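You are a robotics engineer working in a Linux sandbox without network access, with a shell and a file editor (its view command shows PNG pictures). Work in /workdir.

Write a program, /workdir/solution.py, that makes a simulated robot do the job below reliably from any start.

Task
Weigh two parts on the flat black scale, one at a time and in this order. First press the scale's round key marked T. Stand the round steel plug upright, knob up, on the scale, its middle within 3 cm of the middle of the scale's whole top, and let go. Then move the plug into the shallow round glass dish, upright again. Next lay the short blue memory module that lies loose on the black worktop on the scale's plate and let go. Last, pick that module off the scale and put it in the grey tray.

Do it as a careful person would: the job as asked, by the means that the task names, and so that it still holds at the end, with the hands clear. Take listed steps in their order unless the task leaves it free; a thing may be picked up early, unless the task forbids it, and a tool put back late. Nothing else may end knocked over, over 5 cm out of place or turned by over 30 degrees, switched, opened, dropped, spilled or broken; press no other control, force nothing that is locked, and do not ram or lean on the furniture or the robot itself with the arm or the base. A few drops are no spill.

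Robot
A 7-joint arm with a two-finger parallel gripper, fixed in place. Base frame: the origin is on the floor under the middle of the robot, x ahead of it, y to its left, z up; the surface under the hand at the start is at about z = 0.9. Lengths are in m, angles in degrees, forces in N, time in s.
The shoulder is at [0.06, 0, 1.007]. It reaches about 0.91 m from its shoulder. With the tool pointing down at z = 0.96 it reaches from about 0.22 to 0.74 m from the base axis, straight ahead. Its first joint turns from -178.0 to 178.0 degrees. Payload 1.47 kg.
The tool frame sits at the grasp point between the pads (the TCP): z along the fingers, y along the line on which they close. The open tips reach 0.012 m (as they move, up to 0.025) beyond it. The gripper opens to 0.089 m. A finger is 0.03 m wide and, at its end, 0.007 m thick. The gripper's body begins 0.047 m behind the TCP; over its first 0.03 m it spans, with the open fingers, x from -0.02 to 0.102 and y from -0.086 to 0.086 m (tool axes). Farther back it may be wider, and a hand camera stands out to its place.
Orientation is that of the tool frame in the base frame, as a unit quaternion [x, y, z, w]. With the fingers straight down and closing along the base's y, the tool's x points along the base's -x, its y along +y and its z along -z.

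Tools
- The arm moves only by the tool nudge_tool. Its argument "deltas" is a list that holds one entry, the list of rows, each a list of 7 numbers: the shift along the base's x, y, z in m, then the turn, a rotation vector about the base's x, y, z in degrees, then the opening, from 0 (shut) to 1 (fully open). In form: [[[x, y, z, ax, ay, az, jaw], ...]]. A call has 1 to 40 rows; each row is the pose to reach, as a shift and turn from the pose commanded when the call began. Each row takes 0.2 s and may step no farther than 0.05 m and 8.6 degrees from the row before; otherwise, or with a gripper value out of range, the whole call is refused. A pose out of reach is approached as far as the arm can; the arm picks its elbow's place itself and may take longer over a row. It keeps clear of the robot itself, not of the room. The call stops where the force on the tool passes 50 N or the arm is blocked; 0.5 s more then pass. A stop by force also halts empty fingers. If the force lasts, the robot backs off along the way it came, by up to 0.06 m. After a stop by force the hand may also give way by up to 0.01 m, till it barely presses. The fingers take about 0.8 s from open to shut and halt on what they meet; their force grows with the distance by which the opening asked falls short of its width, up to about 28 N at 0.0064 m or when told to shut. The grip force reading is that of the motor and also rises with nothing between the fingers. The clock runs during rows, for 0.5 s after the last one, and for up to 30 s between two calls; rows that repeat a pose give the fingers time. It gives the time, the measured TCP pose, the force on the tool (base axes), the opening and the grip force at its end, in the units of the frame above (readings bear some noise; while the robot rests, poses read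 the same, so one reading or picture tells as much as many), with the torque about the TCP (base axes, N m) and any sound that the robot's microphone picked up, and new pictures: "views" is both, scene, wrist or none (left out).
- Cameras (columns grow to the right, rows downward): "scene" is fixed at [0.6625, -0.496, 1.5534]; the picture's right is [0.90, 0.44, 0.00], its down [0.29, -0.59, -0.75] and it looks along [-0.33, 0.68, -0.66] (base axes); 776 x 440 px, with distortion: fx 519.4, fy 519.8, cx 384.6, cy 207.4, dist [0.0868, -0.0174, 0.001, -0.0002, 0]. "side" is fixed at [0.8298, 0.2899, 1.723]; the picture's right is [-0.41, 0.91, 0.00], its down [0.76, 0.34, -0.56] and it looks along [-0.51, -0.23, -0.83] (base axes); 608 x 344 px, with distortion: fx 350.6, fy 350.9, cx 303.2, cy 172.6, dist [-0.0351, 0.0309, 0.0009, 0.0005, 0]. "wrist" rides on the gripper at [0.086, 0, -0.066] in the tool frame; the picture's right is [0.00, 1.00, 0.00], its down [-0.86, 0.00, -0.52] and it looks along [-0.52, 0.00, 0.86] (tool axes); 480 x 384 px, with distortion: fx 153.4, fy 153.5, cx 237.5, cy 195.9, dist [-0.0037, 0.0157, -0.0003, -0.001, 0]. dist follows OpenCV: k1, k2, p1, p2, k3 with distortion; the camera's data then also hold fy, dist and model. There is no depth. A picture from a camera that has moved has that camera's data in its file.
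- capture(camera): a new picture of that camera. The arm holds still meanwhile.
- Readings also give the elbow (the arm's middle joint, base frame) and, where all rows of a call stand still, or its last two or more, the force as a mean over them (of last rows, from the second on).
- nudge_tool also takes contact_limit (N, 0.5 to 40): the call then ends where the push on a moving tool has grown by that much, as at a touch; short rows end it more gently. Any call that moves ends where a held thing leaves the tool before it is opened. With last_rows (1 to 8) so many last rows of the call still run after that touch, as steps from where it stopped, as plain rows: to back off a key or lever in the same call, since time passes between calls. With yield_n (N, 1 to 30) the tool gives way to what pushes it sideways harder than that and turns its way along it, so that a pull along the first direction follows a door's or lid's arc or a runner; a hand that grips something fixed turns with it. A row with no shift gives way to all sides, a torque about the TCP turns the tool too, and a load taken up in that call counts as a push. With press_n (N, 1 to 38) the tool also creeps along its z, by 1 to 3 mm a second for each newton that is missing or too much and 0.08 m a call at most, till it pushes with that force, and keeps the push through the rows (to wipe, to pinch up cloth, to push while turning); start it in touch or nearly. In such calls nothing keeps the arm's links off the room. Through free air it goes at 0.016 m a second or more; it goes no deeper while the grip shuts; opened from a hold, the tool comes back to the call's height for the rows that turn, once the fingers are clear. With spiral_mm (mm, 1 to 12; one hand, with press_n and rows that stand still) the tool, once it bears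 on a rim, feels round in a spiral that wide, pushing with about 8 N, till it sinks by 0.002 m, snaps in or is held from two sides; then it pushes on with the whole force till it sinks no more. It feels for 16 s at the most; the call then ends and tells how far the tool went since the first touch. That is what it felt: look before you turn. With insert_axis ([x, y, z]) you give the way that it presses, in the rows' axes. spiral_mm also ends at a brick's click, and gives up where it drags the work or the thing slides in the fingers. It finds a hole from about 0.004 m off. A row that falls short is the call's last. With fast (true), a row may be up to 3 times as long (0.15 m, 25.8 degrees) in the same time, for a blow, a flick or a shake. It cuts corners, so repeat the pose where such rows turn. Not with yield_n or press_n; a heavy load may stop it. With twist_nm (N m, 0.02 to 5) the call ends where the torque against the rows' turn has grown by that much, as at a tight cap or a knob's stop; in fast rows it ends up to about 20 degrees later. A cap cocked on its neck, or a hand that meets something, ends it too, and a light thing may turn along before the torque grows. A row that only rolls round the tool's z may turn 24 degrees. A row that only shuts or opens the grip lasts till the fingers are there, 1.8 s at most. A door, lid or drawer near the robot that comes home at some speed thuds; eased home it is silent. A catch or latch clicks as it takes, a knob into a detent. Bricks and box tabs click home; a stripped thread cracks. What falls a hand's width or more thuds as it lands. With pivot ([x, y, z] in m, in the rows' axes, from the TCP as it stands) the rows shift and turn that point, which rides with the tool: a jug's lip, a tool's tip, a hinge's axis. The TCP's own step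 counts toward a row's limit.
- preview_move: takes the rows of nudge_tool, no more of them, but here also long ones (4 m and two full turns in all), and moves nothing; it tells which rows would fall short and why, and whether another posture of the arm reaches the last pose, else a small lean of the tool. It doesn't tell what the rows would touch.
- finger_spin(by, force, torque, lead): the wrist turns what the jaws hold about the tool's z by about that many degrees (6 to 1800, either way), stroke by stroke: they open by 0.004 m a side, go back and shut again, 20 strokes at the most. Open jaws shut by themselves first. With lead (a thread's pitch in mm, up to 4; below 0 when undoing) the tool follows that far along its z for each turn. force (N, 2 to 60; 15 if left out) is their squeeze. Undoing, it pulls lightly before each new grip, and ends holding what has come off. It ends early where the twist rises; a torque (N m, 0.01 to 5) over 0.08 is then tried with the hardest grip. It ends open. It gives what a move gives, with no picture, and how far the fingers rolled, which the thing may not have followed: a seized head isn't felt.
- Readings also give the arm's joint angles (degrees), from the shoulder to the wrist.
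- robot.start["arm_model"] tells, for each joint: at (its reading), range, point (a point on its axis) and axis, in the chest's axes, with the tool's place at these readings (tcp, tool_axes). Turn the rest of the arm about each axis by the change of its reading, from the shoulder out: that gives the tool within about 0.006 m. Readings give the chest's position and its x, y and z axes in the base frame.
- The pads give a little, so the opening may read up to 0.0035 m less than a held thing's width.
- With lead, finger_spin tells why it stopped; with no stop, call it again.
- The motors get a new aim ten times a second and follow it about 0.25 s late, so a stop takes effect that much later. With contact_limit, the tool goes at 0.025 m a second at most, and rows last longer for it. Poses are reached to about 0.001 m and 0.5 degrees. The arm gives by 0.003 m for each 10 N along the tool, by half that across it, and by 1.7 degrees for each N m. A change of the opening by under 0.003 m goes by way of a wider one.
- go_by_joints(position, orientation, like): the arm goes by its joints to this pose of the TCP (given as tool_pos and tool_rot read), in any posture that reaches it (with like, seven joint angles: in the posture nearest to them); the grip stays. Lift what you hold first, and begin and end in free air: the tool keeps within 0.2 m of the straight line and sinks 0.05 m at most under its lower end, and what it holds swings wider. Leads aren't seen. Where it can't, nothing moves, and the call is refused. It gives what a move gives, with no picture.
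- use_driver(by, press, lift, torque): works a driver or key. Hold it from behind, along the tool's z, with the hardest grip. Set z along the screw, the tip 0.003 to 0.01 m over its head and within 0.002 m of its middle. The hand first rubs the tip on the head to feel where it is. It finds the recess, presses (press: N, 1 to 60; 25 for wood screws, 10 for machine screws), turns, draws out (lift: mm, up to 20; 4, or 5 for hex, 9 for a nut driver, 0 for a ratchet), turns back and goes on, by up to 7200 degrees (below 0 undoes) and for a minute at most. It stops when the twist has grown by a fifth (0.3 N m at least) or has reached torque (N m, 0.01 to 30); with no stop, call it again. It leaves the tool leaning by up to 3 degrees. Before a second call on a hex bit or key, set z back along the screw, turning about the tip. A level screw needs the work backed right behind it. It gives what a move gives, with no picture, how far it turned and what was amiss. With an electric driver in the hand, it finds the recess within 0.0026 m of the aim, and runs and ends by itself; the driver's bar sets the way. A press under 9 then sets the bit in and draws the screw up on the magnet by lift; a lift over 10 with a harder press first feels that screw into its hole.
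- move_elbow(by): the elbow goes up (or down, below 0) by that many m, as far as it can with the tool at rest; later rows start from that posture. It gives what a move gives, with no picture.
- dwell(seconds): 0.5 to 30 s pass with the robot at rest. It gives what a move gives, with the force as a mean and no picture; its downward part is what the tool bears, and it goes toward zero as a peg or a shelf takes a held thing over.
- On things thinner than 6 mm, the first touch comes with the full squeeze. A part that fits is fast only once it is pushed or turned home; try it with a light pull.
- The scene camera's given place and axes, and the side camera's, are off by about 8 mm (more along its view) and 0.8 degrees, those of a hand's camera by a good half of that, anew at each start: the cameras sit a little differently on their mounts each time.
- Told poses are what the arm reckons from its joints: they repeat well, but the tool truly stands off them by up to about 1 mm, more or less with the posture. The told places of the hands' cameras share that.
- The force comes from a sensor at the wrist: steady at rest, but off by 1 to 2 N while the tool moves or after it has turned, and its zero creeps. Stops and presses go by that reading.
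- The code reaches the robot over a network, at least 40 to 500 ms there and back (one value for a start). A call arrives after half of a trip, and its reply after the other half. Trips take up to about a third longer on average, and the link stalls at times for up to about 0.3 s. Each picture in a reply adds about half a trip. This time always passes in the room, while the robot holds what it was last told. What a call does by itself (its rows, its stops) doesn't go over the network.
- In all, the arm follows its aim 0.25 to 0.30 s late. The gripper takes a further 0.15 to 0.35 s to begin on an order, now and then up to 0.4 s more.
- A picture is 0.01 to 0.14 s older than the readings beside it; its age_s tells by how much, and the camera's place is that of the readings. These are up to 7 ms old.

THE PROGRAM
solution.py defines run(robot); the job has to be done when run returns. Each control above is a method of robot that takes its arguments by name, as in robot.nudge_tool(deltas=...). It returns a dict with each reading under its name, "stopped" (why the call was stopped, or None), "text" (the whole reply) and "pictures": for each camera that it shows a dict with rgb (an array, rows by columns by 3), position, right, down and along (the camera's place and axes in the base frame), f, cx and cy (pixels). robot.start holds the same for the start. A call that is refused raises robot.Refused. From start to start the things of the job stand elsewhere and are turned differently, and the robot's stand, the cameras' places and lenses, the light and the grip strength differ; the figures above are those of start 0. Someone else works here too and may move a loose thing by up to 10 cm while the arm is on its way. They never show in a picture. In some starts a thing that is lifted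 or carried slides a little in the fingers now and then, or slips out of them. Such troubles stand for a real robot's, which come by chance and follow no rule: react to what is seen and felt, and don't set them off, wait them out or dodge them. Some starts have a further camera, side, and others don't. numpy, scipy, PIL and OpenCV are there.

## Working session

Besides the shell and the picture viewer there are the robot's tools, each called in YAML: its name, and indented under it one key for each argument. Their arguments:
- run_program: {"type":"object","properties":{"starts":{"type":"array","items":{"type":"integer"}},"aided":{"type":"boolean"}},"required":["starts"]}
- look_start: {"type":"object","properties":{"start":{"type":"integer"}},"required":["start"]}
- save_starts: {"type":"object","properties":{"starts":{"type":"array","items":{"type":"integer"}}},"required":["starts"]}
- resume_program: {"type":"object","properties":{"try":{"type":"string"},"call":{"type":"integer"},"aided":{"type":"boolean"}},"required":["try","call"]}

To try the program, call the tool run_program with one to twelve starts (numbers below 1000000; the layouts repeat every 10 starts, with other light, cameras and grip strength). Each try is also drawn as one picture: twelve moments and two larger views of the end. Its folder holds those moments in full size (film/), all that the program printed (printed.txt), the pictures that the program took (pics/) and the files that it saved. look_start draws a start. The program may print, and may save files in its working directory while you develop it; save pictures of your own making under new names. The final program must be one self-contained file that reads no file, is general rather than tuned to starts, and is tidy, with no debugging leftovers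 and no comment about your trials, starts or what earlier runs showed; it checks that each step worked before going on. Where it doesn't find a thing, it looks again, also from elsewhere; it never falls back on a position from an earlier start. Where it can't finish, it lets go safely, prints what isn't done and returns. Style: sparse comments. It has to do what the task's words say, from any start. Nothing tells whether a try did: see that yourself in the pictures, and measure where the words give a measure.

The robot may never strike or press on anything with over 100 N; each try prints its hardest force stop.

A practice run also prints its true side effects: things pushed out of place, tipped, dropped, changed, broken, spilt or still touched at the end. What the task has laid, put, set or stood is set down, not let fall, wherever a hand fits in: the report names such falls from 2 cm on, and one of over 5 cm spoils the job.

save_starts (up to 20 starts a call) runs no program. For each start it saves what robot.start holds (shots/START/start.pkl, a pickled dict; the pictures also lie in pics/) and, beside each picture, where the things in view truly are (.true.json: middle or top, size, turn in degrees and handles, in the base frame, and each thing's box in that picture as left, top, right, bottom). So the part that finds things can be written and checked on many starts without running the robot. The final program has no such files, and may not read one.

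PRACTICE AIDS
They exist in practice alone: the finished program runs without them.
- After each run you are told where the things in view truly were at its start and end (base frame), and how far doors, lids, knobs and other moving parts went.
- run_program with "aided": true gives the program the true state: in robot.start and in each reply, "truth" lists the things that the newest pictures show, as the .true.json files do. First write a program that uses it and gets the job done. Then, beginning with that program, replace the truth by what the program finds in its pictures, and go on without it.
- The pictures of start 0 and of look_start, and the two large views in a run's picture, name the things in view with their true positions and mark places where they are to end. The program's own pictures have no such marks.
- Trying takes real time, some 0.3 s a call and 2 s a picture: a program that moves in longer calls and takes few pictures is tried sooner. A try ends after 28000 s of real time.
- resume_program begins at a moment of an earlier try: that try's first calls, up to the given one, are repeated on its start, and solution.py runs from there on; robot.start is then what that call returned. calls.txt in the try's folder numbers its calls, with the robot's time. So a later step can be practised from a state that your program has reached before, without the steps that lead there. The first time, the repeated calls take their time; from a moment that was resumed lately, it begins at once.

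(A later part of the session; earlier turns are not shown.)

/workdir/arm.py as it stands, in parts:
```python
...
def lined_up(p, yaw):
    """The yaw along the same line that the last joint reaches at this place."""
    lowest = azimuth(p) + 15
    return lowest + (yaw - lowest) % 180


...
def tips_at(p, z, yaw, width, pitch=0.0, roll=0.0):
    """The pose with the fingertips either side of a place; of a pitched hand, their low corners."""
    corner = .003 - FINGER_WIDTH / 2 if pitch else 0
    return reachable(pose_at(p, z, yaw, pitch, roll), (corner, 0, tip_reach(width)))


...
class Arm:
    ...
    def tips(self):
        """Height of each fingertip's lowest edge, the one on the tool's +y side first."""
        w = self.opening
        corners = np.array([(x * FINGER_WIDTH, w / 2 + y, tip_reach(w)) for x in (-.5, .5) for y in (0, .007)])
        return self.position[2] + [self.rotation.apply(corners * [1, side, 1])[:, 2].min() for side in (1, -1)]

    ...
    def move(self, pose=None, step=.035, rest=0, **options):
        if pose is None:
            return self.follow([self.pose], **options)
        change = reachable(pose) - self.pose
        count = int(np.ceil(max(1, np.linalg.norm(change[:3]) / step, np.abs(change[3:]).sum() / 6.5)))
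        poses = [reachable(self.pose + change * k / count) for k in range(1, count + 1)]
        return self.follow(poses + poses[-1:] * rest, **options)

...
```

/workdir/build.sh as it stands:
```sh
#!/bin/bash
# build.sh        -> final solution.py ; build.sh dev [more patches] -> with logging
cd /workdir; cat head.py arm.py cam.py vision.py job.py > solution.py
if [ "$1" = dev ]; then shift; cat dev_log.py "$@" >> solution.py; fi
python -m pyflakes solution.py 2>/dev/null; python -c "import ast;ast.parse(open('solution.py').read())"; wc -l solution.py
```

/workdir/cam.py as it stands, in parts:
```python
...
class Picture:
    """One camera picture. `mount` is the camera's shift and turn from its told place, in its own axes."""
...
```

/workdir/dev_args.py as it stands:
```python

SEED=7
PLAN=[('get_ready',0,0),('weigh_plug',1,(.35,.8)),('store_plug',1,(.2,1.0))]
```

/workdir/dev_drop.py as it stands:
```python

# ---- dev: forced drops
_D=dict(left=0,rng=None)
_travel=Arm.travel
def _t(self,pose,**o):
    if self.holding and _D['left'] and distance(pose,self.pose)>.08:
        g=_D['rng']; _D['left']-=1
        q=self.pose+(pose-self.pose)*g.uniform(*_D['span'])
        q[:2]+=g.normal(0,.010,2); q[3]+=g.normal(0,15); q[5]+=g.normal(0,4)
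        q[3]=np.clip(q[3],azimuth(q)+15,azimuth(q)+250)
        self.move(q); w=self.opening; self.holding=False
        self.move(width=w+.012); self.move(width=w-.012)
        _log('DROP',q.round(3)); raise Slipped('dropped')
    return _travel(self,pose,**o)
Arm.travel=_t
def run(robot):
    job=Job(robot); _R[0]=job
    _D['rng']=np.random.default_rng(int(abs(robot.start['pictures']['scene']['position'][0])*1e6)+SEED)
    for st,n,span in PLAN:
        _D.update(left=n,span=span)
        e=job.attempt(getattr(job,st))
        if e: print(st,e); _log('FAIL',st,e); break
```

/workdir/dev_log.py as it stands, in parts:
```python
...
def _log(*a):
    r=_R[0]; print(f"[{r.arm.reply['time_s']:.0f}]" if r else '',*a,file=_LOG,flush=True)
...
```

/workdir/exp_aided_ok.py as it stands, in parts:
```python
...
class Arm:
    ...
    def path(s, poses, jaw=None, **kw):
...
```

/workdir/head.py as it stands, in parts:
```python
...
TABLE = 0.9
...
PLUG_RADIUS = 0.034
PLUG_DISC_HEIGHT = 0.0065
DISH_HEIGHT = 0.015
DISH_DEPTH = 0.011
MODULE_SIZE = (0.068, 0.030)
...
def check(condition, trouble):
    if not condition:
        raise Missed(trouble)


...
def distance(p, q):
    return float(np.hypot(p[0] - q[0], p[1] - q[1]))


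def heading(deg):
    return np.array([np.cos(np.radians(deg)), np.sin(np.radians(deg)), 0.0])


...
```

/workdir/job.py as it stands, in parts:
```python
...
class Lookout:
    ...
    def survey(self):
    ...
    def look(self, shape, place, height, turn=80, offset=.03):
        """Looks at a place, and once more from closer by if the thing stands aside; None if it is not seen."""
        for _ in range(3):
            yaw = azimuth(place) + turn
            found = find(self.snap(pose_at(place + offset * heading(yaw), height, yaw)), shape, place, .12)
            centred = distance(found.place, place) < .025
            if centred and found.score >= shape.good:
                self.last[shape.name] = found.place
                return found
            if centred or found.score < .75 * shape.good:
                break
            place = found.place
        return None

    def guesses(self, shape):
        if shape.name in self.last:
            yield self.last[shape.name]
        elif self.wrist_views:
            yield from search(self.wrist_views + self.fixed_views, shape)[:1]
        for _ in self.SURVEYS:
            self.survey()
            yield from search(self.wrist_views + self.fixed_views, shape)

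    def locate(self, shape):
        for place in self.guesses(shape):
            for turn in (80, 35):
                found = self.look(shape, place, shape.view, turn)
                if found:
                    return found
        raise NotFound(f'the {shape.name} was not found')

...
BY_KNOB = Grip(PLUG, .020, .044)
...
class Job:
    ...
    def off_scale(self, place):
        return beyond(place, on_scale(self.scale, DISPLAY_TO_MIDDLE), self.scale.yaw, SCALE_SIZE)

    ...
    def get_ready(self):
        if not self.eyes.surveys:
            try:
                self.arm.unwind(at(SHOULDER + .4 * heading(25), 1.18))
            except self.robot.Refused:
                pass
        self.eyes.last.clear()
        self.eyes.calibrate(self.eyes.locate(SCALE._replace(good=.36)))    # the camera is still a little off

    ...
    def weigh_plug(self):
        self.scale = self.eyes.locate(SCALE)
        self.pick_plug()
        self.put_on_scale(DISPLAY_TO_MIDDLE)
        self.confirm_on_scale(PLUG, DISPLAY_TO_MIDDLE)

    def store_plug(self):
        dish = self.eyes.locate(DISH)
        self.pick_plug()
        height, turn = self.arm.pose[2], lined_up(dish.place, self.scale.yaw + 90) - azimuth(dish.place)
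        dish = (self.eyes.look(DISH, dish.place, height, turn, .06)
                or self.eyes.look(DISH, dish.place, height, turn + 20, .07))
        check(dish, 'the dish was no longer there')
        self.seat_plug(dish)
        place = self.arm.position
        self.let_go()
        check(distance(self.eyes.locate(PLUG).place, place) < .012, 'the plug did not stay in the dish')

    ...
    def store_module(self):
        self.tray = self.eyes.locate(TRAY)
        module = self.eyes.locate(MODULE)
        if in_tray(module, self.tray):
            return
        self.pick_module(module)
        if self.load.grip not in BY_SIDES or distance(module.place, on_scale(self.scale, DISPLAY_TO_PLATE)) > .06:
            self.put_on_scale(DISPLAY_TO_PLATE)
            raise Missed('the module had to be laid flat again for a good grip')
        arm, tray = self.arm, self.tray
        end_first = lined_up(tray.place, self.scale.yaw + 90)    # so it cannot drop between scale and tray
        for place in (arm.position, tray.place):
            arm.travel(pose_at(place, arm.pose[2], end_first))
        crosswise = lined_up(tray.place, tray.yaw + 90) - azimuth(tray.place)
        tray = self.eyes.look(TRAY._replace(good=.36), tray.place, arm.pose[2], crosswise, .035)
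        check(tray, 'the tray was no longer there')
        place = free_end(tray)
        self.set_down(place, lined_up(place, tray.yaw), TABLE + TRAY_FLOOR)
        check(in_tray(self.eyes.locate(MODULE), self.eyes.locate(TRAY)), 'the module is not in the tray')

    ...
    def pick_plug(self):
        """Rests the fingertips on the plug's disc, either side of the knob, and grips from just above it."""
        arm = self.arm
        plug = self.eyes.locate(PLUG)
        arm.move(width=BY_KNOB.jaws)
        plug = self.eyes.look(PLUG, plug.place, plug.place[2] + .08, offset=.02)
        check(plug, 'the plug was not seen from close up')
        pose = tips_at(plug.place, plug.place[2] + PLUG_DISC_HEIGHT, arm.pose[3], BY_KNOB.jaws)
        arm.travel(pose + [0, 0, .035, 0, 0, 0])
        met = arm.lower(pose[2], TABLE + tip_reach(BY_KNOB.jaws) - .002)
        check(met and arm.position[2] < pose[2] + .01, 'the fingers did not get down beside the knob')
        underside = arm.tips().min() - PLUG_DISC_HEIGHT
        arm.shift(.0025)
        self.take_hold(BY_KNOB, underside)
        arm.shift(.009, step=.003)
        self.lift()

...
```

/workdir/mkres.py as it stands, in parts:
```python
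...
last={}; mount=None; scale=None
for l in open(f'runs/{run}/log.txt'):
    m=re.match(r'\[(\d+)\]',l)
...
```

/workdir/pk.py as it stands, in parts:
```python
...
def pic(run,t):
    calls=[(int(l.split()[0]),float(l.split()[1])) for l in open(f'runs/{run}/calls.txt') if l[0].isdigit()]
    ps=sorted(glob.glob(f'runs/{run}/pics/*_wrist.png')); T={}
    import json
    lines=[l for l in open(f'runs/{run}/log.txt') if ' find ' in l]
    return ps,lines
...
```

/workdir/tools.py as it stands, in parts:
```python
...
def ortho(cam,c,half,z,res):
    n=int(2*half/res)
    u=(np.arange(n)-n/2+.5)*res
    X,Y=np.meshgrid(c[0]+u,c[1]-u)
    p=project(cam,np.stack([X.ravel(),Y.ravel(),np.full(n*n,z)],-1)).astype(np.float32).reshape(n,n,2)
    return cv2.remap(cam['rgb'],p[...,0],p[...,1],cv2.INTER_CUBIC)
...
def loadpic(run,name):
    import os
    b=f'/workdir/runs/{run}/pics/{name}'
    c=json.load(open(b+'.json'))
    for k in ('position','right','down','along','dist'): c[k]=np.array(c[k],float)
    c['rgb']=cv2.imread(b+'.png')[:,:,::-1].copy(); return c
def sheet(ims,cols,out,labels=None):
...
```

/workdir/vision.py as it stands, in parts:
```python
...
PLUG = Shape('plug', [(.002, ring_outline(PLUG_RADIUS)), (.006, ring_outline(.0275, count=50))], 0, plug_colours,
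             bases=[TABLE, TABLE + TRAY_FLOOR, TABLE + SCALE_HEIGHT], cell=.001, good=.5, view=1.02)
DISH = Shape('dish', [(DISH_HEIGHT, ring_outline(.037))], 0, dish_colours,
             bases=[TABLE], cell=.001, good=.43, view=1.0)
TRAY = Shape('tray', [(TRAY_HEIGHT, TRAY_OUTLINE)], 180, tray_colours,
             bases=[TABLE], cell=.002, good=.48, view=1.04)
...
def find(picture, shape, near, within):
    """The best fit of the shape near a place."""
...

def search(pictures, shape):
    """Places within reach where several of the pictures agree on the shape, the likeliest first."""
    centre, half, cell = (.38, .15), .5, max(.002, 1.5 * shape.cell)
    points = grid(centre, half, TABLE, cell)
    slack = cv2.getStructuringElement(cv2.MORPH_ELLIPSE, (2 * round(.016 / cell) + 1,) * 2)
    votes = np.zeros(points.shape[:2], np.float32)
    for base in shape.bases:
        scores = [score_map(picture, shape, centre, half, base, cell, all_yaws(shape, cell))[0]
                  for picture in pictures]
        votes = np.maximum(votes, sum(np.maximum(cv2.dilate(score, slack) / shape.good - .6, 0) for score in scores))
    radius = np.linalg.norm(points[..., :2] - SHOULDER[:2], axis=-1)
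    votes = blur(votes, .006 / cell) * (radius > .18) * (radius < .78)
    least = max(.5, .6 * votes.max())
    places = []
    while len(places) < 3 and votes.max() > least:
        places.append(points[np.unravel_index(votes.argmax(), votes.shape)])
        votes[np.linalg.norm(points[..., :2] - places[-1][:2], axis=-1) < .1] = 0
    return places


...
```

```bash
cd /workdir; for f in runs/026_start*; do echo == $f; grep -E "STEP|DROP|MISS|SHORT|SLIP|FAIL|grasp|find plug" $f/log.txt | sed 's/stopped in row.*\[/[/; s/find plug //' | cut -c1-95 | awk '/STEP|DROP|MISS|SHORT|SLIP|FAIL|grasp/{if(p)print p; p=""; print; next}{p=$0}END{if(p)print p}' | tail -n +2; done
```

```text
== runs/026_start0
[38] STEP weigh_plug
[52]   [0.38  0.028 0.9  ] y0 s0.76 d0 err 2.1 z0.913 t0
[63]     grasp 0.0208
[70] DROP [ 0.517 -0.017  0.975 69.782  0.    -2.061]
[82]   [ 0.515 -0.016  0.918] y0 s0.70 d0 err 1.5 z0.931 t0
[92]     grasp 0.0208
[111]   [ 0.6   -0.035  0.918] y0 s0.72 d1 err 2.0 z0.931 t0
[113] STEP store_plug
[186] FAIL store_plug the dish was not found
== runs/026_start1
[40] STEP weigh_plug
[56]   [0.37  0.174 0.9  ] y0 s0.74 d1 err 0.7 z0.913 t0
[68]     grasp 0.0198
[76] DROP [ 0.489  0.139  0.975 76.531  0.    -7.696]
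[88]   [0.486 0.14  0.9  ] y0 s0.75 d0 err 0.8 z0.913 t0
[100]     grasp 0.0209
[120]   [0.636 0.07  0.918] y0 s0.77 d1 err 0.5 z0.931 t0
[122] STEP store_plug
[136]   [0.636 0.07  0.918] y0 s0.77 d0 err 0.6 z0.931 t0
[148]     grasp 0.0205
[156] DROP [  0.462   0.151   0.975 116.467   0.     -3.196]
[170]   [0.457 0.147 0.9  ] y0 s0.76 d0 err 0.2 z0.913 t0
[182]     grasp 0.0209
[225]   [0.198 0.336 0.904] y0 s0.64 d1 err 0.3 z0.917 t0
== runs/026_start2
[38] STEP weigh_plug
[53]   [0.404 0.038 0.9  ] y0 s0.78 d1 err 1.1 z0.913 t0
[64]     grasp 0.0205
[72] DROP [ 0.541 -0.002  0.975 39.793  0.     2.047]
[84]   [ 0.542 -0.002  0.918] y0 s0.77 d1 err 1.2 z0.931 t0
[95]     grasp 0.0201
[113]   [ 0.637 -0.002  0.918] y0 s0.81 d1 err 0.9 z0.931 t0
[115] STEP store_plug
[126]   [ 0.637 -0.002  0.918] y0 s0.83 d1 err 0.9 z0.931 t0
[138]     grasp 0.0201
[145] DROP [  0.493   0.085   0.975 106.638   0.     -5.075]
[157]   [0.491 0.084 0.9  ] y0 s0.79 d1 err 1.3 z0.913 t0
[168]     grasp 0.0209
[211]   [0.342 0.137 0.904] y0 s0.68 d1 err 0.4 z0.917 t0
== runs/026_start3
[37] STEP weigh_plug
[51]   [0.502 0.06  0.9  ] y0 s0.74 d1 err 0.7 z0.913 t0
[62]     grasp 0.0195
[68] DROP [ 0.59   0.041  0.975 98.822  0.    -1.919]
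[79]   [0.589 0.04  0.918] y0 s0.75 d1 err 0.3 z0.931 t0
[91]     grasp 0.0207
[106]   [0.672 0.034 0.918] y0 s0.77 d1 err 0.7 z0.931 t0
[108] STEP store_plug
[120]   [0.672 0.034 0.918] y0 s0.75 d1 err 0.7 z0.931 t0
[131]     grasp 0.0204
[139] DROP [  0.406   0.228   0.975 116.188   0.     -2.08 ]
[173]   [0.403 0.226 0.918] y0 s0.43 d2 err 8.5 z0.931 t39
[210] FAIL store_plug the plug was not found
== runs/026_start5
[34] STEP weigh_plug
[48]   [0.344 0.026 0.9  ] y0 s0.75 d0 err 1.0 z0.913 t0
[60]     grasp 0.0199
[67] DROP [ 0.496 -0.011  0.975 83.552  0.    -1.693]
[82]   [ 0.488 -0.     0.918] y0 s0.35 d3 err 0.8 z0.924 t21
[82] MISS the plug was not seen from close up None [0.4938 0.0176 0.9803] 0.0437
[98]   [ 0.49  -0.004  0.904] y0 s0.35 d2 err 5.0 z0.924 t21
[98] MISS the plug was not seen from close up None [0.4941 0.0175 0.98  ] 0.0437
[114]   [ 0.488 -0.     0.918] y0 s0.34 d3 err 0.8 z0.924 t21
[114] MISS the plug was not seen from close up None [0.4941 0.0183 0.9809] 0.0437
[130]   [ 0.488 -0.     0.918] y0 s0.34 d3 err 1.2 z0.924 t21
[130] MISS the plug was not seen from close up None [0.4934 0.018  0.9799] 0.0437
[146]   [ 0.488 -0.     0.918] y0 s0.35 d3 err 0.8 z0.924 t21
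[146] MISS the plug was not seen from close up None [0.494  0.0183 0.98  ] 0.0437
[162]   [ 0.488 -0.001  0.918] y0 s0.35 d3 err 1.1 z0.924 t21
[162] MISS the plug was not seen from close up None [0.494  0.0173 0.9802] 0.0437
[178]   [ 0.488 -0.     0.918] y0 s0.35 d3 err 0.8 z0.924 t21
[178] MISS the plug was not seen from close up None [0.4939 0.0179 0.9797] 0.0437
[194]   [0.488 0.003 0.9  ] y0 s0.36 d6 err 2.8 z0.924 t21
[194] MISS the plug was not seen from close up None [0.4941 0.0182 0.9804] 0.0437
[210]   [ 0.487 -0.     0.918] y0 s0.34 d4 err 0.4 z0.924 t21
[210] MISS the plug was not seen from close up None [0.4938 0.0181 0.9799] 0.0437
[226]   [ 0.49  -0.003  0.904] y0 s0.35 d0 err 4.6 z0.924 t21
[226] MISS the plug was not seen from close up None [0.4939 0.0175 0.9805] 0.0437
[242]   [ 0.488 -0.     0.918] y0 s0.33 d3 err 0.8 z0.924 t21
[242] MISS the plug was not seen from close up None [0.4934 0.0179 0.9797] 0.0437
[258]   [ 0.488 -0.     0.918] y0 s0.36 d4 err 0.8 z0.924 t21
[258] MISS the plug was not seen from close up None [0.4941 0.0181 0.9803] 0.0437
[274]   [ 0.488 -0.     0.918] y0 s0.34 d4 err 0.8 z0.924 t21
[274] MISS the plug was not seen from close up None [0.4946 0.0179 0.9803] 0.0437
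[290]   [ 0.488 -0.     0.918] y0 s0.34 d3 err 0.8 z0.924 t21
[290] MISS the plug was not seen from close up None [0.4941 0.0186 0.9805] 0.0437
[294] FAIL weigh_plug the plug was not seen from close up
== runs/026_start7
[38] STEP weigh_plug
[54]   [0.27  0.231 0.9  ] y0 s0.57 d2 err 0.7 z0.913 t0
[68] MISS the fingers did not close on it None [0.2695 0.2313 0.9257] 0.0072
[68]     grasp 0.0072
[90]   [0.23 0.29 0.9 ] y0 s0.67 d2 err 1.1 z0.913 t0
[101]     grasp 0.0209
[109] DROP [  0.372   0.216   0.974 132.78    0.     -2.458]
[123]   [0.372 0.216 0.9  ] y0 s0.61 d2 err 1.0 z0.913 t0
[135]     grasp 0.0203
[155]   [0.638 0.068 0.918] y0 s0.73 d1 err 1.3 z0.931 t0
[157] STEP store_plug
[170]   [0.637 0.068 0.918] y0 s0.74 d1 err 1.6 z0.931 t0
[182]     grasp 0.0203
[190] DROP [  0.522   0.226   0.974 138.5     0.      2.214]
[203]   [0.526 0.228 0.904] y0 s0.58 d1 err 1.2 z0.917 t0
[214]     grasp 0.02
[250]   [0.386 0.409 0.904] y0 s0.66 d1 err 0.8 z0.917 t0
== runs/026_start8
[34] STEP weigh_plug
[48]   [0.484 0.05  0.9  ] y0 s0.71 d1 err 1.6 z0.913 t0
[59]     grasp 0.0208
[66] DROP [ 0.637  0.032  0.974 84.159  0.     1.844]
[77]   [0.638 0.033 0.918] y0 s0.68 d1 err 1.2 z0.931 t0
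[88]     grasp 0.0203
[106]   [ 0.706 -0.003  0.918] y0 s0.70 d1 err 0.4 z0.931 t0
[108] STEP store_plug
[122]   [ 0.706 -0.002  0.918] y0 s0.67 d0 err 0.8 z0.931 t0
[133]     grasp 0.0203
[141] DROP [  0.465   0.168   0.975 112.541   0.      5.918]
[178]   [0.463 0.164 0.918] y0 s0.38 d2 err 7.2 z0.931 t38
[214] FAIL store_plug the plug was not found
```

```bash
cd /workdir
sed -n '/STEP store_plug/,$p' runs/026_start0/log.txt | cut -c1-140; ls runs/026_start0/pics | grep png | tail -32 | tr '\n' ' '; cat tools.py | head -60
```

```text
[113] STEP store_plug
[113]   search dish [[0.358, 0.286]]
[119]   find dish [0.362 0.294 0.9  ] y0 s0.41 d8 err 2.5
[121]   find dish [0.36  0.294 0.9  ] y0 s0.40 d8 err 2.9
[135]   search dish [[0.36, 0.286]]
[140]   find dish [0.36  0.291 0.9  ] y0 s0.40 d5 err 2.0
[143]   find dish [0.36  0.294 0.9  ] y0 s0.42 d8 err 2.9
[156]   search dish [[0.358, 0.288]]
[161]   find dish [0.36  0.292 0.9  ] y0 s0.43 d4 err 2.1
[163]   find dish [0.36  0.294 0.9  ] y0 s0.40 d6 err 2.9
[176]   search dish [[0.36, 0.284]]
[180]   find dish [0.36  0.292 0.9  ] y0 s0.41 d8 err 1.6
[183]   find dish [0.362 0.294 0.9  ] y0 s0.43 d10 err 3.0
[186] FAIL store_plug the dish was not found
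043_wrist.png 044_wrist.png 047_wrist.png 067_wrist.png 068_wrist.png 069_wrist.png 071_wrist.png 073_wrist.png 075_scene.png 076_side.png 077_wrist.png 078_wrist.png 079_wrist.png 081_wrist.png 082_wrist.png 084_wrist.png 086_wrist.png 088_scene.png 089_side.png 090_wrist.png 091_wrist.png 092_wrist.png 093_wrist.png 095_wrist.png 097_wrist.png 098_scene.png 099_side.png 100_wrist.png 101_wrist.png 102_wrist.png 103_wrist.png 105_wrist.png import pickle, json, numpy as np, cv2, glob
def load(s): return pickle.load(open(f'/workdir/shots/{s}/start.pkl','rb'))
def truth(s):
    out={}
    for c in ('scene','wrist','side'):
        try: t=json.load(open(f'/workdir/shots/{s}/pics/000_{c}.true.json'))
        except FileNotFoundError: continue
        for th in t['things']:
            k=th['name']; 
            key=(k,tuple(th.get('centre',th.get('top'))))
            out.setdefault(key,th)
    return list(out.values())
def project(cam,P):
    P=np.atleast_2d(np.array(P,float))-cam['position']
    z=P@cam['along']; x=P@cam['right']/z; y=P@cam['down']/z
    k1,k2,p1,p2,k3=cam['dist']; r2=x*x+y*y; g=1+k1*r2+k2*r2**2+k3*r2**3
    xd=x*g+2*p1*x*y+p2*(r2+2*x*x); yd=y*g+p1*(r2+2*y*y)+2*p2*x*y
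    return np.stack([cam['f']*xd+cam['cx'],cam['fy']*yd+cam['cy']],-1)
def ortho(cam,c,half,z,res):
    n=int(2*half/res)
    u=(np.arange(n)-n/2+.5)*res
    X,Y=np.meshgrid(c[0]+u,c[1]-u)
    p=project(cam,np.stack([X.ravel(),Y.ravel(),np.full(n*n,z)],-1)).astype(np.float32).reshape(n,n,2)
    return cv2.remap(cam['rgb'],p[...,0],p[...,1],cv2.INTER_CUBIC)
def get(s,name):
    return [t for t in truth(s) if t['name']==name]
def loadpic(run,name):
    import os
    b=f'/workdir/runs/{run}/pics/{name}'
    c=json.load(open(b+'.json'))
    for k in ('position','right','down','along','dist'): c[k]=np.array(c[k],float)
    c['rgb']=cv2.imread(b+'.png')[:,:,::-1].copy(); return c
def sheet(ims,cols,out,labels=None):
    h=max(i.shape[0] for i in ims); w=max(i.shape[1] for i in ims)
    rows=-(-len(ims)//cols); S=np.zeros((rows*h,cols*w,3),np.uint8)
    for k,i in enumerate(ims):
        if i.ndim==2: i=np.dstack([i]*3)
        i=np.ascontiguousarray(np.clip(i,0,255).astype(np.uint8)[:,:,::-1])
        if labels: cv2.putText(i,str(labels[k]),(3,14),0,.45,(0,255,255),1)
        S[k//cols*h:k//cols*h+i.shape[0],k%cols*w:k%cols*w+i.shape[1]]=i
    cv2.imwrite(out,S)
```

```bash
cd /workdir; python - <<'E'
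from tools import *
ims=[];L=[]
for n in ('069_wrist','071_wrist','081_wrist'):
    c=loadpic('026_start0',n); ims.append(c['rgb']); L.append(n)
for n in ('069_wrist','071_wrist','081_wrist'):
    c=loadpic('026_start0',n); ims.append(cv2.resize(ortho(c,(.362,.291),.07,.915,.0005),(384,384))); L.append(n)
sheet(ims,3,'v/f.png',L)
E
grep -h "find dish" runs/0{10,21}_start*/log.txt | awk '{for(i=1;i<=NF;i++) if($i ~ /^s0/) printf "%s ",$i}'; echo; grep "find dish" runs/010_start20/log.txt
```

```text
s0.68 s0.67 s0.63 s0.68 s0.65 s0.78 s0.48 s0.61 s0.68 s0.74 s0.69 s0.72 s0.62 s0.69 s0.74 s0.78 s0.67 s0.74 s0.65 s0.72 s0.45 s0.58 s0.55 s0.58 s0.62 s0.70 s0.62 s0.69 s0.55 s0.64 
[116]   find dish [0.363 0.292 0.9  ] y0 s0.68 d5 
[143]   find dish [0.362 0.294 0.9  ] y0 s0.67 d2 
```

View /workdir/v/f.png

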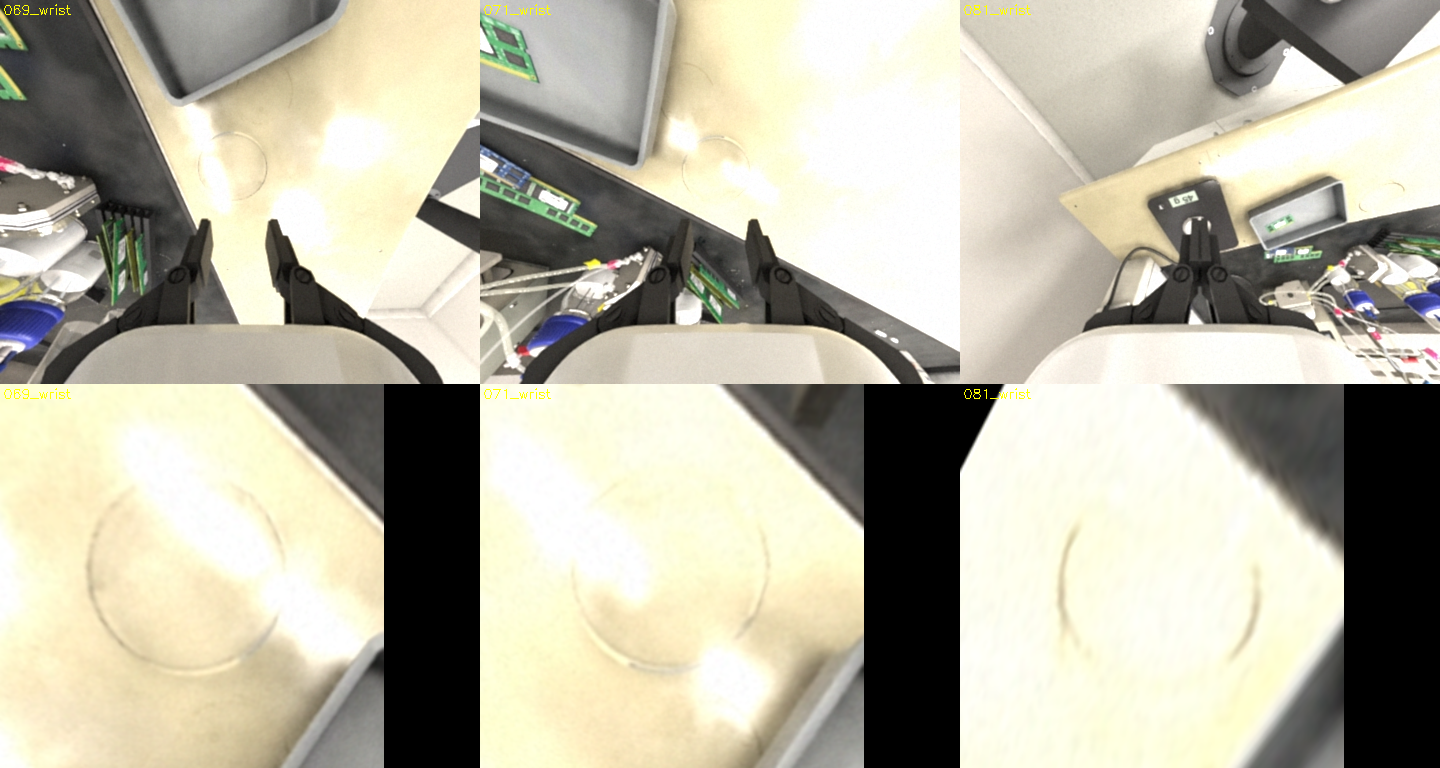

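```bash
cd /workdir
cat > t_lean.py <<'E'
import re,glob,time,os
from tools import loadpic
exec(''.join(open(f).read() for f in ('head.py','arm.py','cam.py','vision.py')))
def leaning(shape, lean):
    c, s, _ = heading(lean)
    x, y, nx, ny, up = np.concatenate([np.insert(outline, 4, height, axis=1) for height, outline in shape.parts]).T
    rows = np.c_[x * c + up * s, y, np.c_[nx, ny * c] / np.hypot(nx, ny * c)[:, None]]
    levels = np.round(((PLUG_RADIUS - x) * s + up * c) / .005) * .005
    return shape._replace(parts=[(z, rows[levels == z]) for z in np.unique(levels)], turn=360, bases=[TABLE])
for run,true in (('026_start3',(.397,.22)),('026_start5',(.487,0)),('026_start8',(.459,.158)),('026_start7',(.386,.408))):
    l=[l for l in open(f'runs/{run}/log.txt') if 'mount' in l][0]; mount=np.array(eval(l[l.index('[',2):l.rindex(']')+1]))
    ps=[os.path.basename(p)[:-4] for p in sorted(glob.glob(f'runs/{run}/pics/*_wrist.png'))]
    n=0
    for name in ps[::-1]:
        d=loadpic(run,name)
        if distance(d['position'],true)>.1 or d['position'][2]>1.1: continue
        P=Picture(d,mount,.02); f=find(P,PLUG,np.array(true),.12); out=f'{run} {name} z{d["position"][2]:.3f} up {f.score:.2f} e{1000*distance(f.place,true):.0f}'
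        t=time.time()
        for lean in (13,21,30,39,48):
            g=find(P,leaning(PLUG,lean),f.place,.02); out+=f' | {lean}: {g.score:.2f} y{g.yaw:.0f} e{1000*distance(g.place+.013*np.sin(np.radians(lean))*heading(g.yaw),true):.0f}'
        print(out,f'{time.time()-t:.1f}s'); n+=1
        if n>=(3 if run!='026_start7' else 1): break
E
python t_lean.py; grep "find plug" runs/026_start{3,8}/log.txt | tail -24 | cut -d' ' -f1,6-20 | cut -c9-100
```

```text
026_start3 105_wrist z1.085 up 0.43 e8 | 13: 0.44 y245 e15 | 21: 0.45 y15 e17 | 30: 0.45 y233 e3 | 39: 0.44 y224 e0 | 48: 0.44 y217 e1 1.6s
026_start3 104_wrist z1.086 up 0.37 e9 | 13: 0.40 y230 e11 | 21: 0.39 y14 e17 | 30: 0.45 y221 e3 | 39: 0.51 y219 e1 | 48: 0.45 y225 e1 1.6s
026_start3 093_wrist z1.086 up 0.42 e8 | 13: 0.45 y42 e18 | 21: 0.45 y17 e17 | 30: 0.49 y227 e3 | 39: 0.48 y221 e1 | 48: 0.47 y226 e1 1.6s
026_start5 174_wrist z1.046 up 0.35 e3 | 13: 0.45 y121 e2 | 21: 0.60 y130 e1 | 30: 0.47 y133 e2 | 39: 0.34 y299 e16 | 48: 0.38 y289 e17 1.6s
026_start5 172_wrist z1.086 up 0.60 e4 | 13: 0.67 y143 e2 | 21: 0.78 y135 e0 | 30: 0.73 y120 e2 | 39: 0.57 y253 e15 | 48: 0.52 y248 e19 1.6s
026_start5 170_wrist z1.086 up 0.47 e1 | 13: 0.60 y139 e1 | 21: 0.69 y135 e1 | 30: 0.61 y133 e1 | 39: 0.47 y273 e13 | 48: 0.46 y275 e19 1.6s
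026_start8 104_wrist z1.086 up 0.38 e7 | 13: 0.43 y75 e16 | 21: 0.39 y174 e7 | 30: 0.45 y231 e2 | 39: 0.46 y230 e1 | 48: 0.47 y220 e3 1.6s
026_start8 102_wrist z1.085 up 0.38 e15 | 13: 0.40 y268 e14 | 21: 0.40 y213 e12 | 30: 0.48 y227 e3 | 39: 0.52 y223 e2 | 48: 0.46 y225 e3 1.7s
026_start8 092_wrist z1.086 up 0.37 e11 | 13: 0.43 y76 e16 | 21: 0.43 y64 e16 | 30: 0.47 y232 e3 | 39: 0.48 y224 e2 | 48: 0.49 y223 e3 1.6s
026_start7 135_wrist z1.086 up 0.66 e1 | 13: 0.59 y20 e4 | 21: 0.57 y188 e4 | 30: 0.58 y327 e11 | 39: 0.54 y320 e15 | 48: 0.52 y309 e21 1.6s
_start3/log.txt:[47] [0.502 0.059 0.9  ] y0 s0.75 d5 err 0.5 z0.913 t0
_start3/log.txt:[51] [0.502 0.06  0.9  ] y0 s0.74 d1 err 0.7 z0.913 t0
_start3/log.txt:[77] [0.589 0.04  0.918] y0 s0.71 d1 err 0.2 z0.931 t0
_start3/log.txt:[79] [0.589 0.04  0.918] y0 s0.75 d1 err 0.3 z0.931 t0
_start3/log.txt:[106] [0.672 0.034 0.918] y0 s0.77 d1 err 0.7 z0.931 t0
_start3/log.txt:[117] [0.671 0.034 0.918] y0 s0.78 d1 err 0.1 z0.931 t0
_start3/log.txt:[120] [0.672 0.034 0.918] y0 s0.75 d1 err 0.7 z0.931 t0
_start3/log.txt:[146] [0.398 0.234 0.904] y0 s0.32 d10 err 14.3 z0.931 t39
_start3/log.txt:[149] [0.403 0.226 0.918] y0 s0.43 d4 err 8.1 z0.931 t39
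_start3/log.txt:[170] [0.401 0.227 0.904] y0 s0.37 d1 err 8.5 z0.931 t39
_start3/log.txt:[173] [0.403 0.226 0.918] y0 s0.43 d2 err 8.5 z0.931 t39
_start8/log.txt:[45] [0.485 0.05  0.9  ] y0 s0.70 d8 err 1.0 z0.913 t0
_start8/log.txt:[48] [0.484 0.05  0.9  ] y0 s0.71 d1 err 1.6 z0.913 t0
_start8/log.txt:[75] [0.637 0.033 0.918] y0 s0.69 d1 err 1.2 z0.931 t0
_start8/log.txt:[77] [0.638 0.033 0.918] y0 s0.68 d1 err 1.2 z0.931 t0
_start8/log.txt:[106] [ 0.706 -0.003  0.918] y0 s0.70 d1 err 0.4 z0.931 t0
_start8/log.txt:[120] [ 0.706 -0.002  0.918] y0 s0.71 d0 err 0.8 z0.931 t0
_start8/log.txt:[122] [ 0.706 -0.002  0.918] y0 s0.67 d0 err 0.8 z0.931 t0
_start8/log.txt:[150] [0.462 0.165 0.904] y0 s0.40 d4 err 8.0 z0.931 t38
_start8/log.txt:[153] [0.465 0.167 0.918] y0 s0.36 d1 err 11.2 z0.931 t38
_start8/log.txt:[175] [0.466 0.171 0.918] y0 s0.38 d5 err 14.5 z0.931 t38
_start8/log.txt:[178] [0.463 0.164 0.918] y0 s0.38 d2 err 7.2 z0.931 t38
```

```bash
cd /workdir; python - <<'E'
def edit(f,*pairs):
    s=open(f).read()
    for a,b in pairs:
        assert s.count(a)==1,(f,s.count(a),a)
        s=s.replace(a,b)
    open(f,'w').write(s)
edit('head.py',("PLUG_DISC_HEIGHT = 0.0065\n","PLUG_DISC_HEIGHT = 0.0065\nKNOB_HEIGHT = 0.022\n"))
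edit('vision.py',('''def search(pictures, shape):''','''def leaning_plug(lean):
    """The plug with its edge on the table and its disc sloping down along x."""
    cos, sin, _ = heading(lean)
    x, y, nx, ny, up = np.concatenate([np.insert(outline, 4, height, axis=1) for height, outline in PLUG.parts]).T
    rows = np.c_[x * cos + up * sin, y, np.c_[nx, ny * cos] / np.hypot(nx, ny * cos)[:, None]]
    levels = np.round(((PLUG_RADIUS - x) * sin + up * cos) / .005) * .005
    return PLUG._replace(parts=[(z, rows[levels == z]) for z in np.unique(levels)], turn=360, bases=[TABLE])


def with_lean(plug):
    """The best fit for a plug that may have come to rest against an edge, and its lean."""
    fits = [(find(plug.picture, leaning_plug(lean), plug.place, .02), lean) for lean in (21, 30, 39)]
    return max([(plug, 0), *fits], key=lambda fit: fit[0].score * (1 if fit[1] else 1.07))


def search(pictures, shape):'''))
edit('job.py',('''            centred = distance(found.place, place) < .025
            if centred and found.score >= shape.good:
''','''            centred = distance(found.place, place) < .025
            expected = shape.name in self.last and distance(found.place, self.last[shape.name]) < .01
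            if centred and found.score >= shape.good * (.65 if expected else 1):
'''),
('''        if shape.name in self.last:
            yield self.last[shape.name]
        elif self.wrist_views:
            yield from search(self.wrist_views + self.fixed_views, shape)[:1]
        for _ in self.SURVEYS:
            self.survey()
            yield from search(self.wrist_views + self.fixed_views, shape)

    def locate(self, shape):
        for place in self.guesses(shape):
            for turn in (80, 35):
                found = self.look(shape, place, shape.view, turn)
                if found:
                    return found
''','''        """Places worth a look; the longer nothing better turns up, the fainter a match may be."""
        known = [self.last[shape.name]] if shape.name in self.last else []
        if self.wrist_views:
            for place in known or search(self.wrist_views + self.fixed_views, shape)[:1]:
                yield shape, place
        for share in (.9, .8, .7):
            self.survey()
            faint = shape._replace(good=share * shape.good)
            for place in search(self.wrist_views + self.fixed_views, faint) + known:
                yield faint, place

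    def locate(self, shape):
        for sought, place in self.guesses(shape):
            for turn in (80, 35):
                found = self.look(sought, place, shape.view, turn)
                if found:
                    return found
'''),
("SCALE._replace(good=.36)","SCALE._replace(good=.4)"),
("self.eyes.look(TRAY._replace(good=.36), tray.place","self.eyes.look(TRAY, tray.place"),
('''    def store_plug(self):
''','''    def store_plug(self):
        if self.off_scale(self.eyes.last[PLUG.name]).max() > -.04:
            self.weigh_plug()    # after a slip, the scale is a level place for a new grip
'''),
('''        plug = self.eyes.locate(PLUG)
        arm.move(width=BY_KNOB.jaws)
        plug = self.eyes.look(PLUG, plug.place, plug.place[2] + .08, offset=.02)
        check(plug, 'the plug was not seen from close up')
        pose = tips_at(plug.place, plug.place[2] + PLUG_DISC_HEIGHT, arm.pose[3], BY_KNOB.jaws)
''','''        plug, lean = with_lean(self.eyes.locate(PLUG))
        arm.move(width=BY_KNOB.jaws)
        if not lean:
            plug = self.eyes.look(PLUG, plug.place, plug.place[2] + .08, offset=.02)
            check(plug, 'the plug was not seen from close up')
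        sin = heading(lean)[1]
        knob = plug.place + KNOB_HEIGHT * sin * heading(plug.yaw)
        disc = PLUG_DISC_HEIGHT + PLUG_RADIUS * sin
        pose = tips_at(knob, knob[2] + disc, lined_up(knob, plug.yaw) if lean else arm.pose[3], BY_KNOB.jaws)
'''),
("        underside = arm.tips().min() - PLUG_DISC_HEIGHT\n","        underside = arm.tips().min() - disc\n"))
E
cat > t_lean.py <<'E'
import re,glob,time,os,sys
from tools import loadpic
from multiprocessing import Pool
exec(''.join(open(f).read() for f in ('head.py','arm.py','cam.py','vision.py')))
def one(run):
    L=open(f'{run}/log.txt').read().splitlines()
    l=[l for l in L if 'mount' in l][0]; mount=np.array(eval(l[l.index('[',2):l.rindex(']')+1]))
    places={tuple(np.round([float(x) for x in m[1].split()],2)) for l in L if (m:=re.search(r'find plug \[(.*?)\].* s0\.[5-9]',l)) and not re.search(r't[1-9]\d',l)}
    out=[]
    for p in sorted(glob.glob(f'{run}/pics/*_wrist.png')):
        d=loadpic(run[5:],os.path.basename(p)[:-4])
        if abs(d['position'][2]-1.086)>.004: continue
        for q in places:
            if distance(d['position'],q)<.07:
                f=find(Picture(d,mount,.03),PLUG,np.array(q),.02)
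                if f.score>.45:
                    r=max(find(f.picture,leaning_plug(k),f.place,.02).score for k in (21,30,39))/f.score
                    out.append(f'{f.place[2]:.3f}:{r:.2f}')
                break
    return run[5:],out
with Pool(4) as P:
    for r in P.map(one,sorted(glob.glob('runs/021_*')+glob.glob('runs/010_*')+glob.glob('runs/026_start[0127]'))): print(r[0],*r[1])
E
OMP_NUM_THREADS=1 timeout 560 python t_lean.py
```

```text
multiprocessing.pool.RemoteTraceback: 
"""
Traceback (most recent call last):
  File "/workdir/t_lean.py", line 7, in one
    l=[l for l in L if 'mount' in l][0]; mount=np.array(eval(l[l.index('[',2):l.rindex(']')+1]))
      ~~~~~~~~~~~~~~~~~~~~~~~~~~~~~~^^^
IndexError: list index out of range
"""

The above exception was the direct cause of the following exception:

Traceback (most recent call last):
  File "/workdir/t_lean.py", line 22, in <module>
    for r in P.map(one,sorted(glob.glob('runs/021_*')+glob.glob('runs/010_*')+glob.glob('runs/026_start[0127]'))): print(r[0],*r[1])
             ~~~~~^^^^^^^^^^^^^^^^^^^^^^^^^^^^^^^^^^^^^^^^^^^^^^^^^^^^^^^^^^^^^^^^^^^^^^^^^^^^^^^^^^^^^^^^^^^^^^^
IndexError: list index out of range
```

```bash
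cd /workdir; sed -i "s/^    l=\[l for l in L if 'mount' in l\]\[0\]/    if not any('mount' in l for l in L): return run,[]\n    l=[l for l in L if 'mount' in l][0]/" t_lean.py; OMP_NUM_THREADS=1 timeout 560 python t_lean.py
```

```text
010_start20 0.900:0.79 0.918:0.86 0.918:0.87 0.904:0.84
010_start21 0.900:0.82 0.918:0.87 0.918:0.86 0.904:0.86
010_start22 0.900:0.75 0.918:0.85 0.918:0.84 0.904:0.85
010_start23 0.900:0.74 0.918:0.90 0.918:0.87 0.904:0.89
010_start24 0.900:0.71 0.918:0.84 0.918:0.84 0.904:0.90
010_start25 0.900:0.82 0.918:0.90 0.918:0.91 0.904:0.94
010_start26 0.900:0.77 0.918:0.86 0.918:0.86 0.904:0.86
runs/010_start27
010_start28 0.900:0.81 0.918:0.85 0.918:0.85 0.904:0.89
010_start29 0.900:0.76 0.918:0.86 0.918:0.85 0.904:0.85
021_start1 0.900:0.85 0.918:0.88 0.918:0.87 0.904:0.87
021_start13 0.900:0.74 0.918:0.94 0.918:0.93 0.904:0.95
021_start16 0.900:0.77 0.918:0.90 0.918:0.92 0.904:0.93
021_start17 0.900:0.90 0.918:0.86 0.918:0.87 0.904:0.86
021_start2 0.900:0.77 0.918:0.85 0.918:0.85 0.904:0.87
021_start8 0.900:0.84 0.918:0.92 0.918:0.94 0.904:0.92
026_start0 0.900:0.84 0.918:0.76 0.918:0.88
026_start1 0.900:0.88 0.900:0.80 0.918:0.86 0.918:0.87 0.904:0.88
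026_start2 0.900:0.77 0.918:0.71 0.918:0.86 0.918:0.85
026_start7 0.904:0.95 0.918:0.86 0.918:0.85 0.904:0.92 0.904:0.88
```

```bash
cd /workdir; sed -i 's/(1 if fit\[1\] else 1.07)/(1 if fit[1] else 1.05)/' vision.py; cat >> dev_log.py <<'E'

_wl=with_lean
def with_lean(p):
    _find_log=globals()['find']; globals()['find']=_find
    try: r=_wl(p)
    finally: globals()['find']=_find_log
    if r[1]: _log('  LEAN',r[1],round(r[0].yaw),round(r[0].score,2),r[0].place.round(3))
    return r
E
cat > pl.sh <<'E'
#!/bin/bash
cd /workdir; for f in runs/$1_start*; do echo "== ${f#runs/}"; grep -E "STEP|DROP|MISS|SHORT|SLIP|FAIL|LEAN|grasp|find plug" $f/log.txt | sed 's/stopped in row.*\[/[/; s/find plug .* s0/s0/; s/  */ /g' | cut -c1-62 | awk '/STEP|DROP|MISS|SHORT|SLIP|FAIL|grasp|LEAN/{if(p)printf "%s; ",p; p=""; printf "%s; ",$0; next}{p=$0}END{print p}' | sed 's/\[[0-9]*\] //g; s/STEP get_ready; //'; done
E
chmod +x pl.sh; ./build.sh dev dev_args.py dev_drop.py
```

```text
1107 solution.py
```

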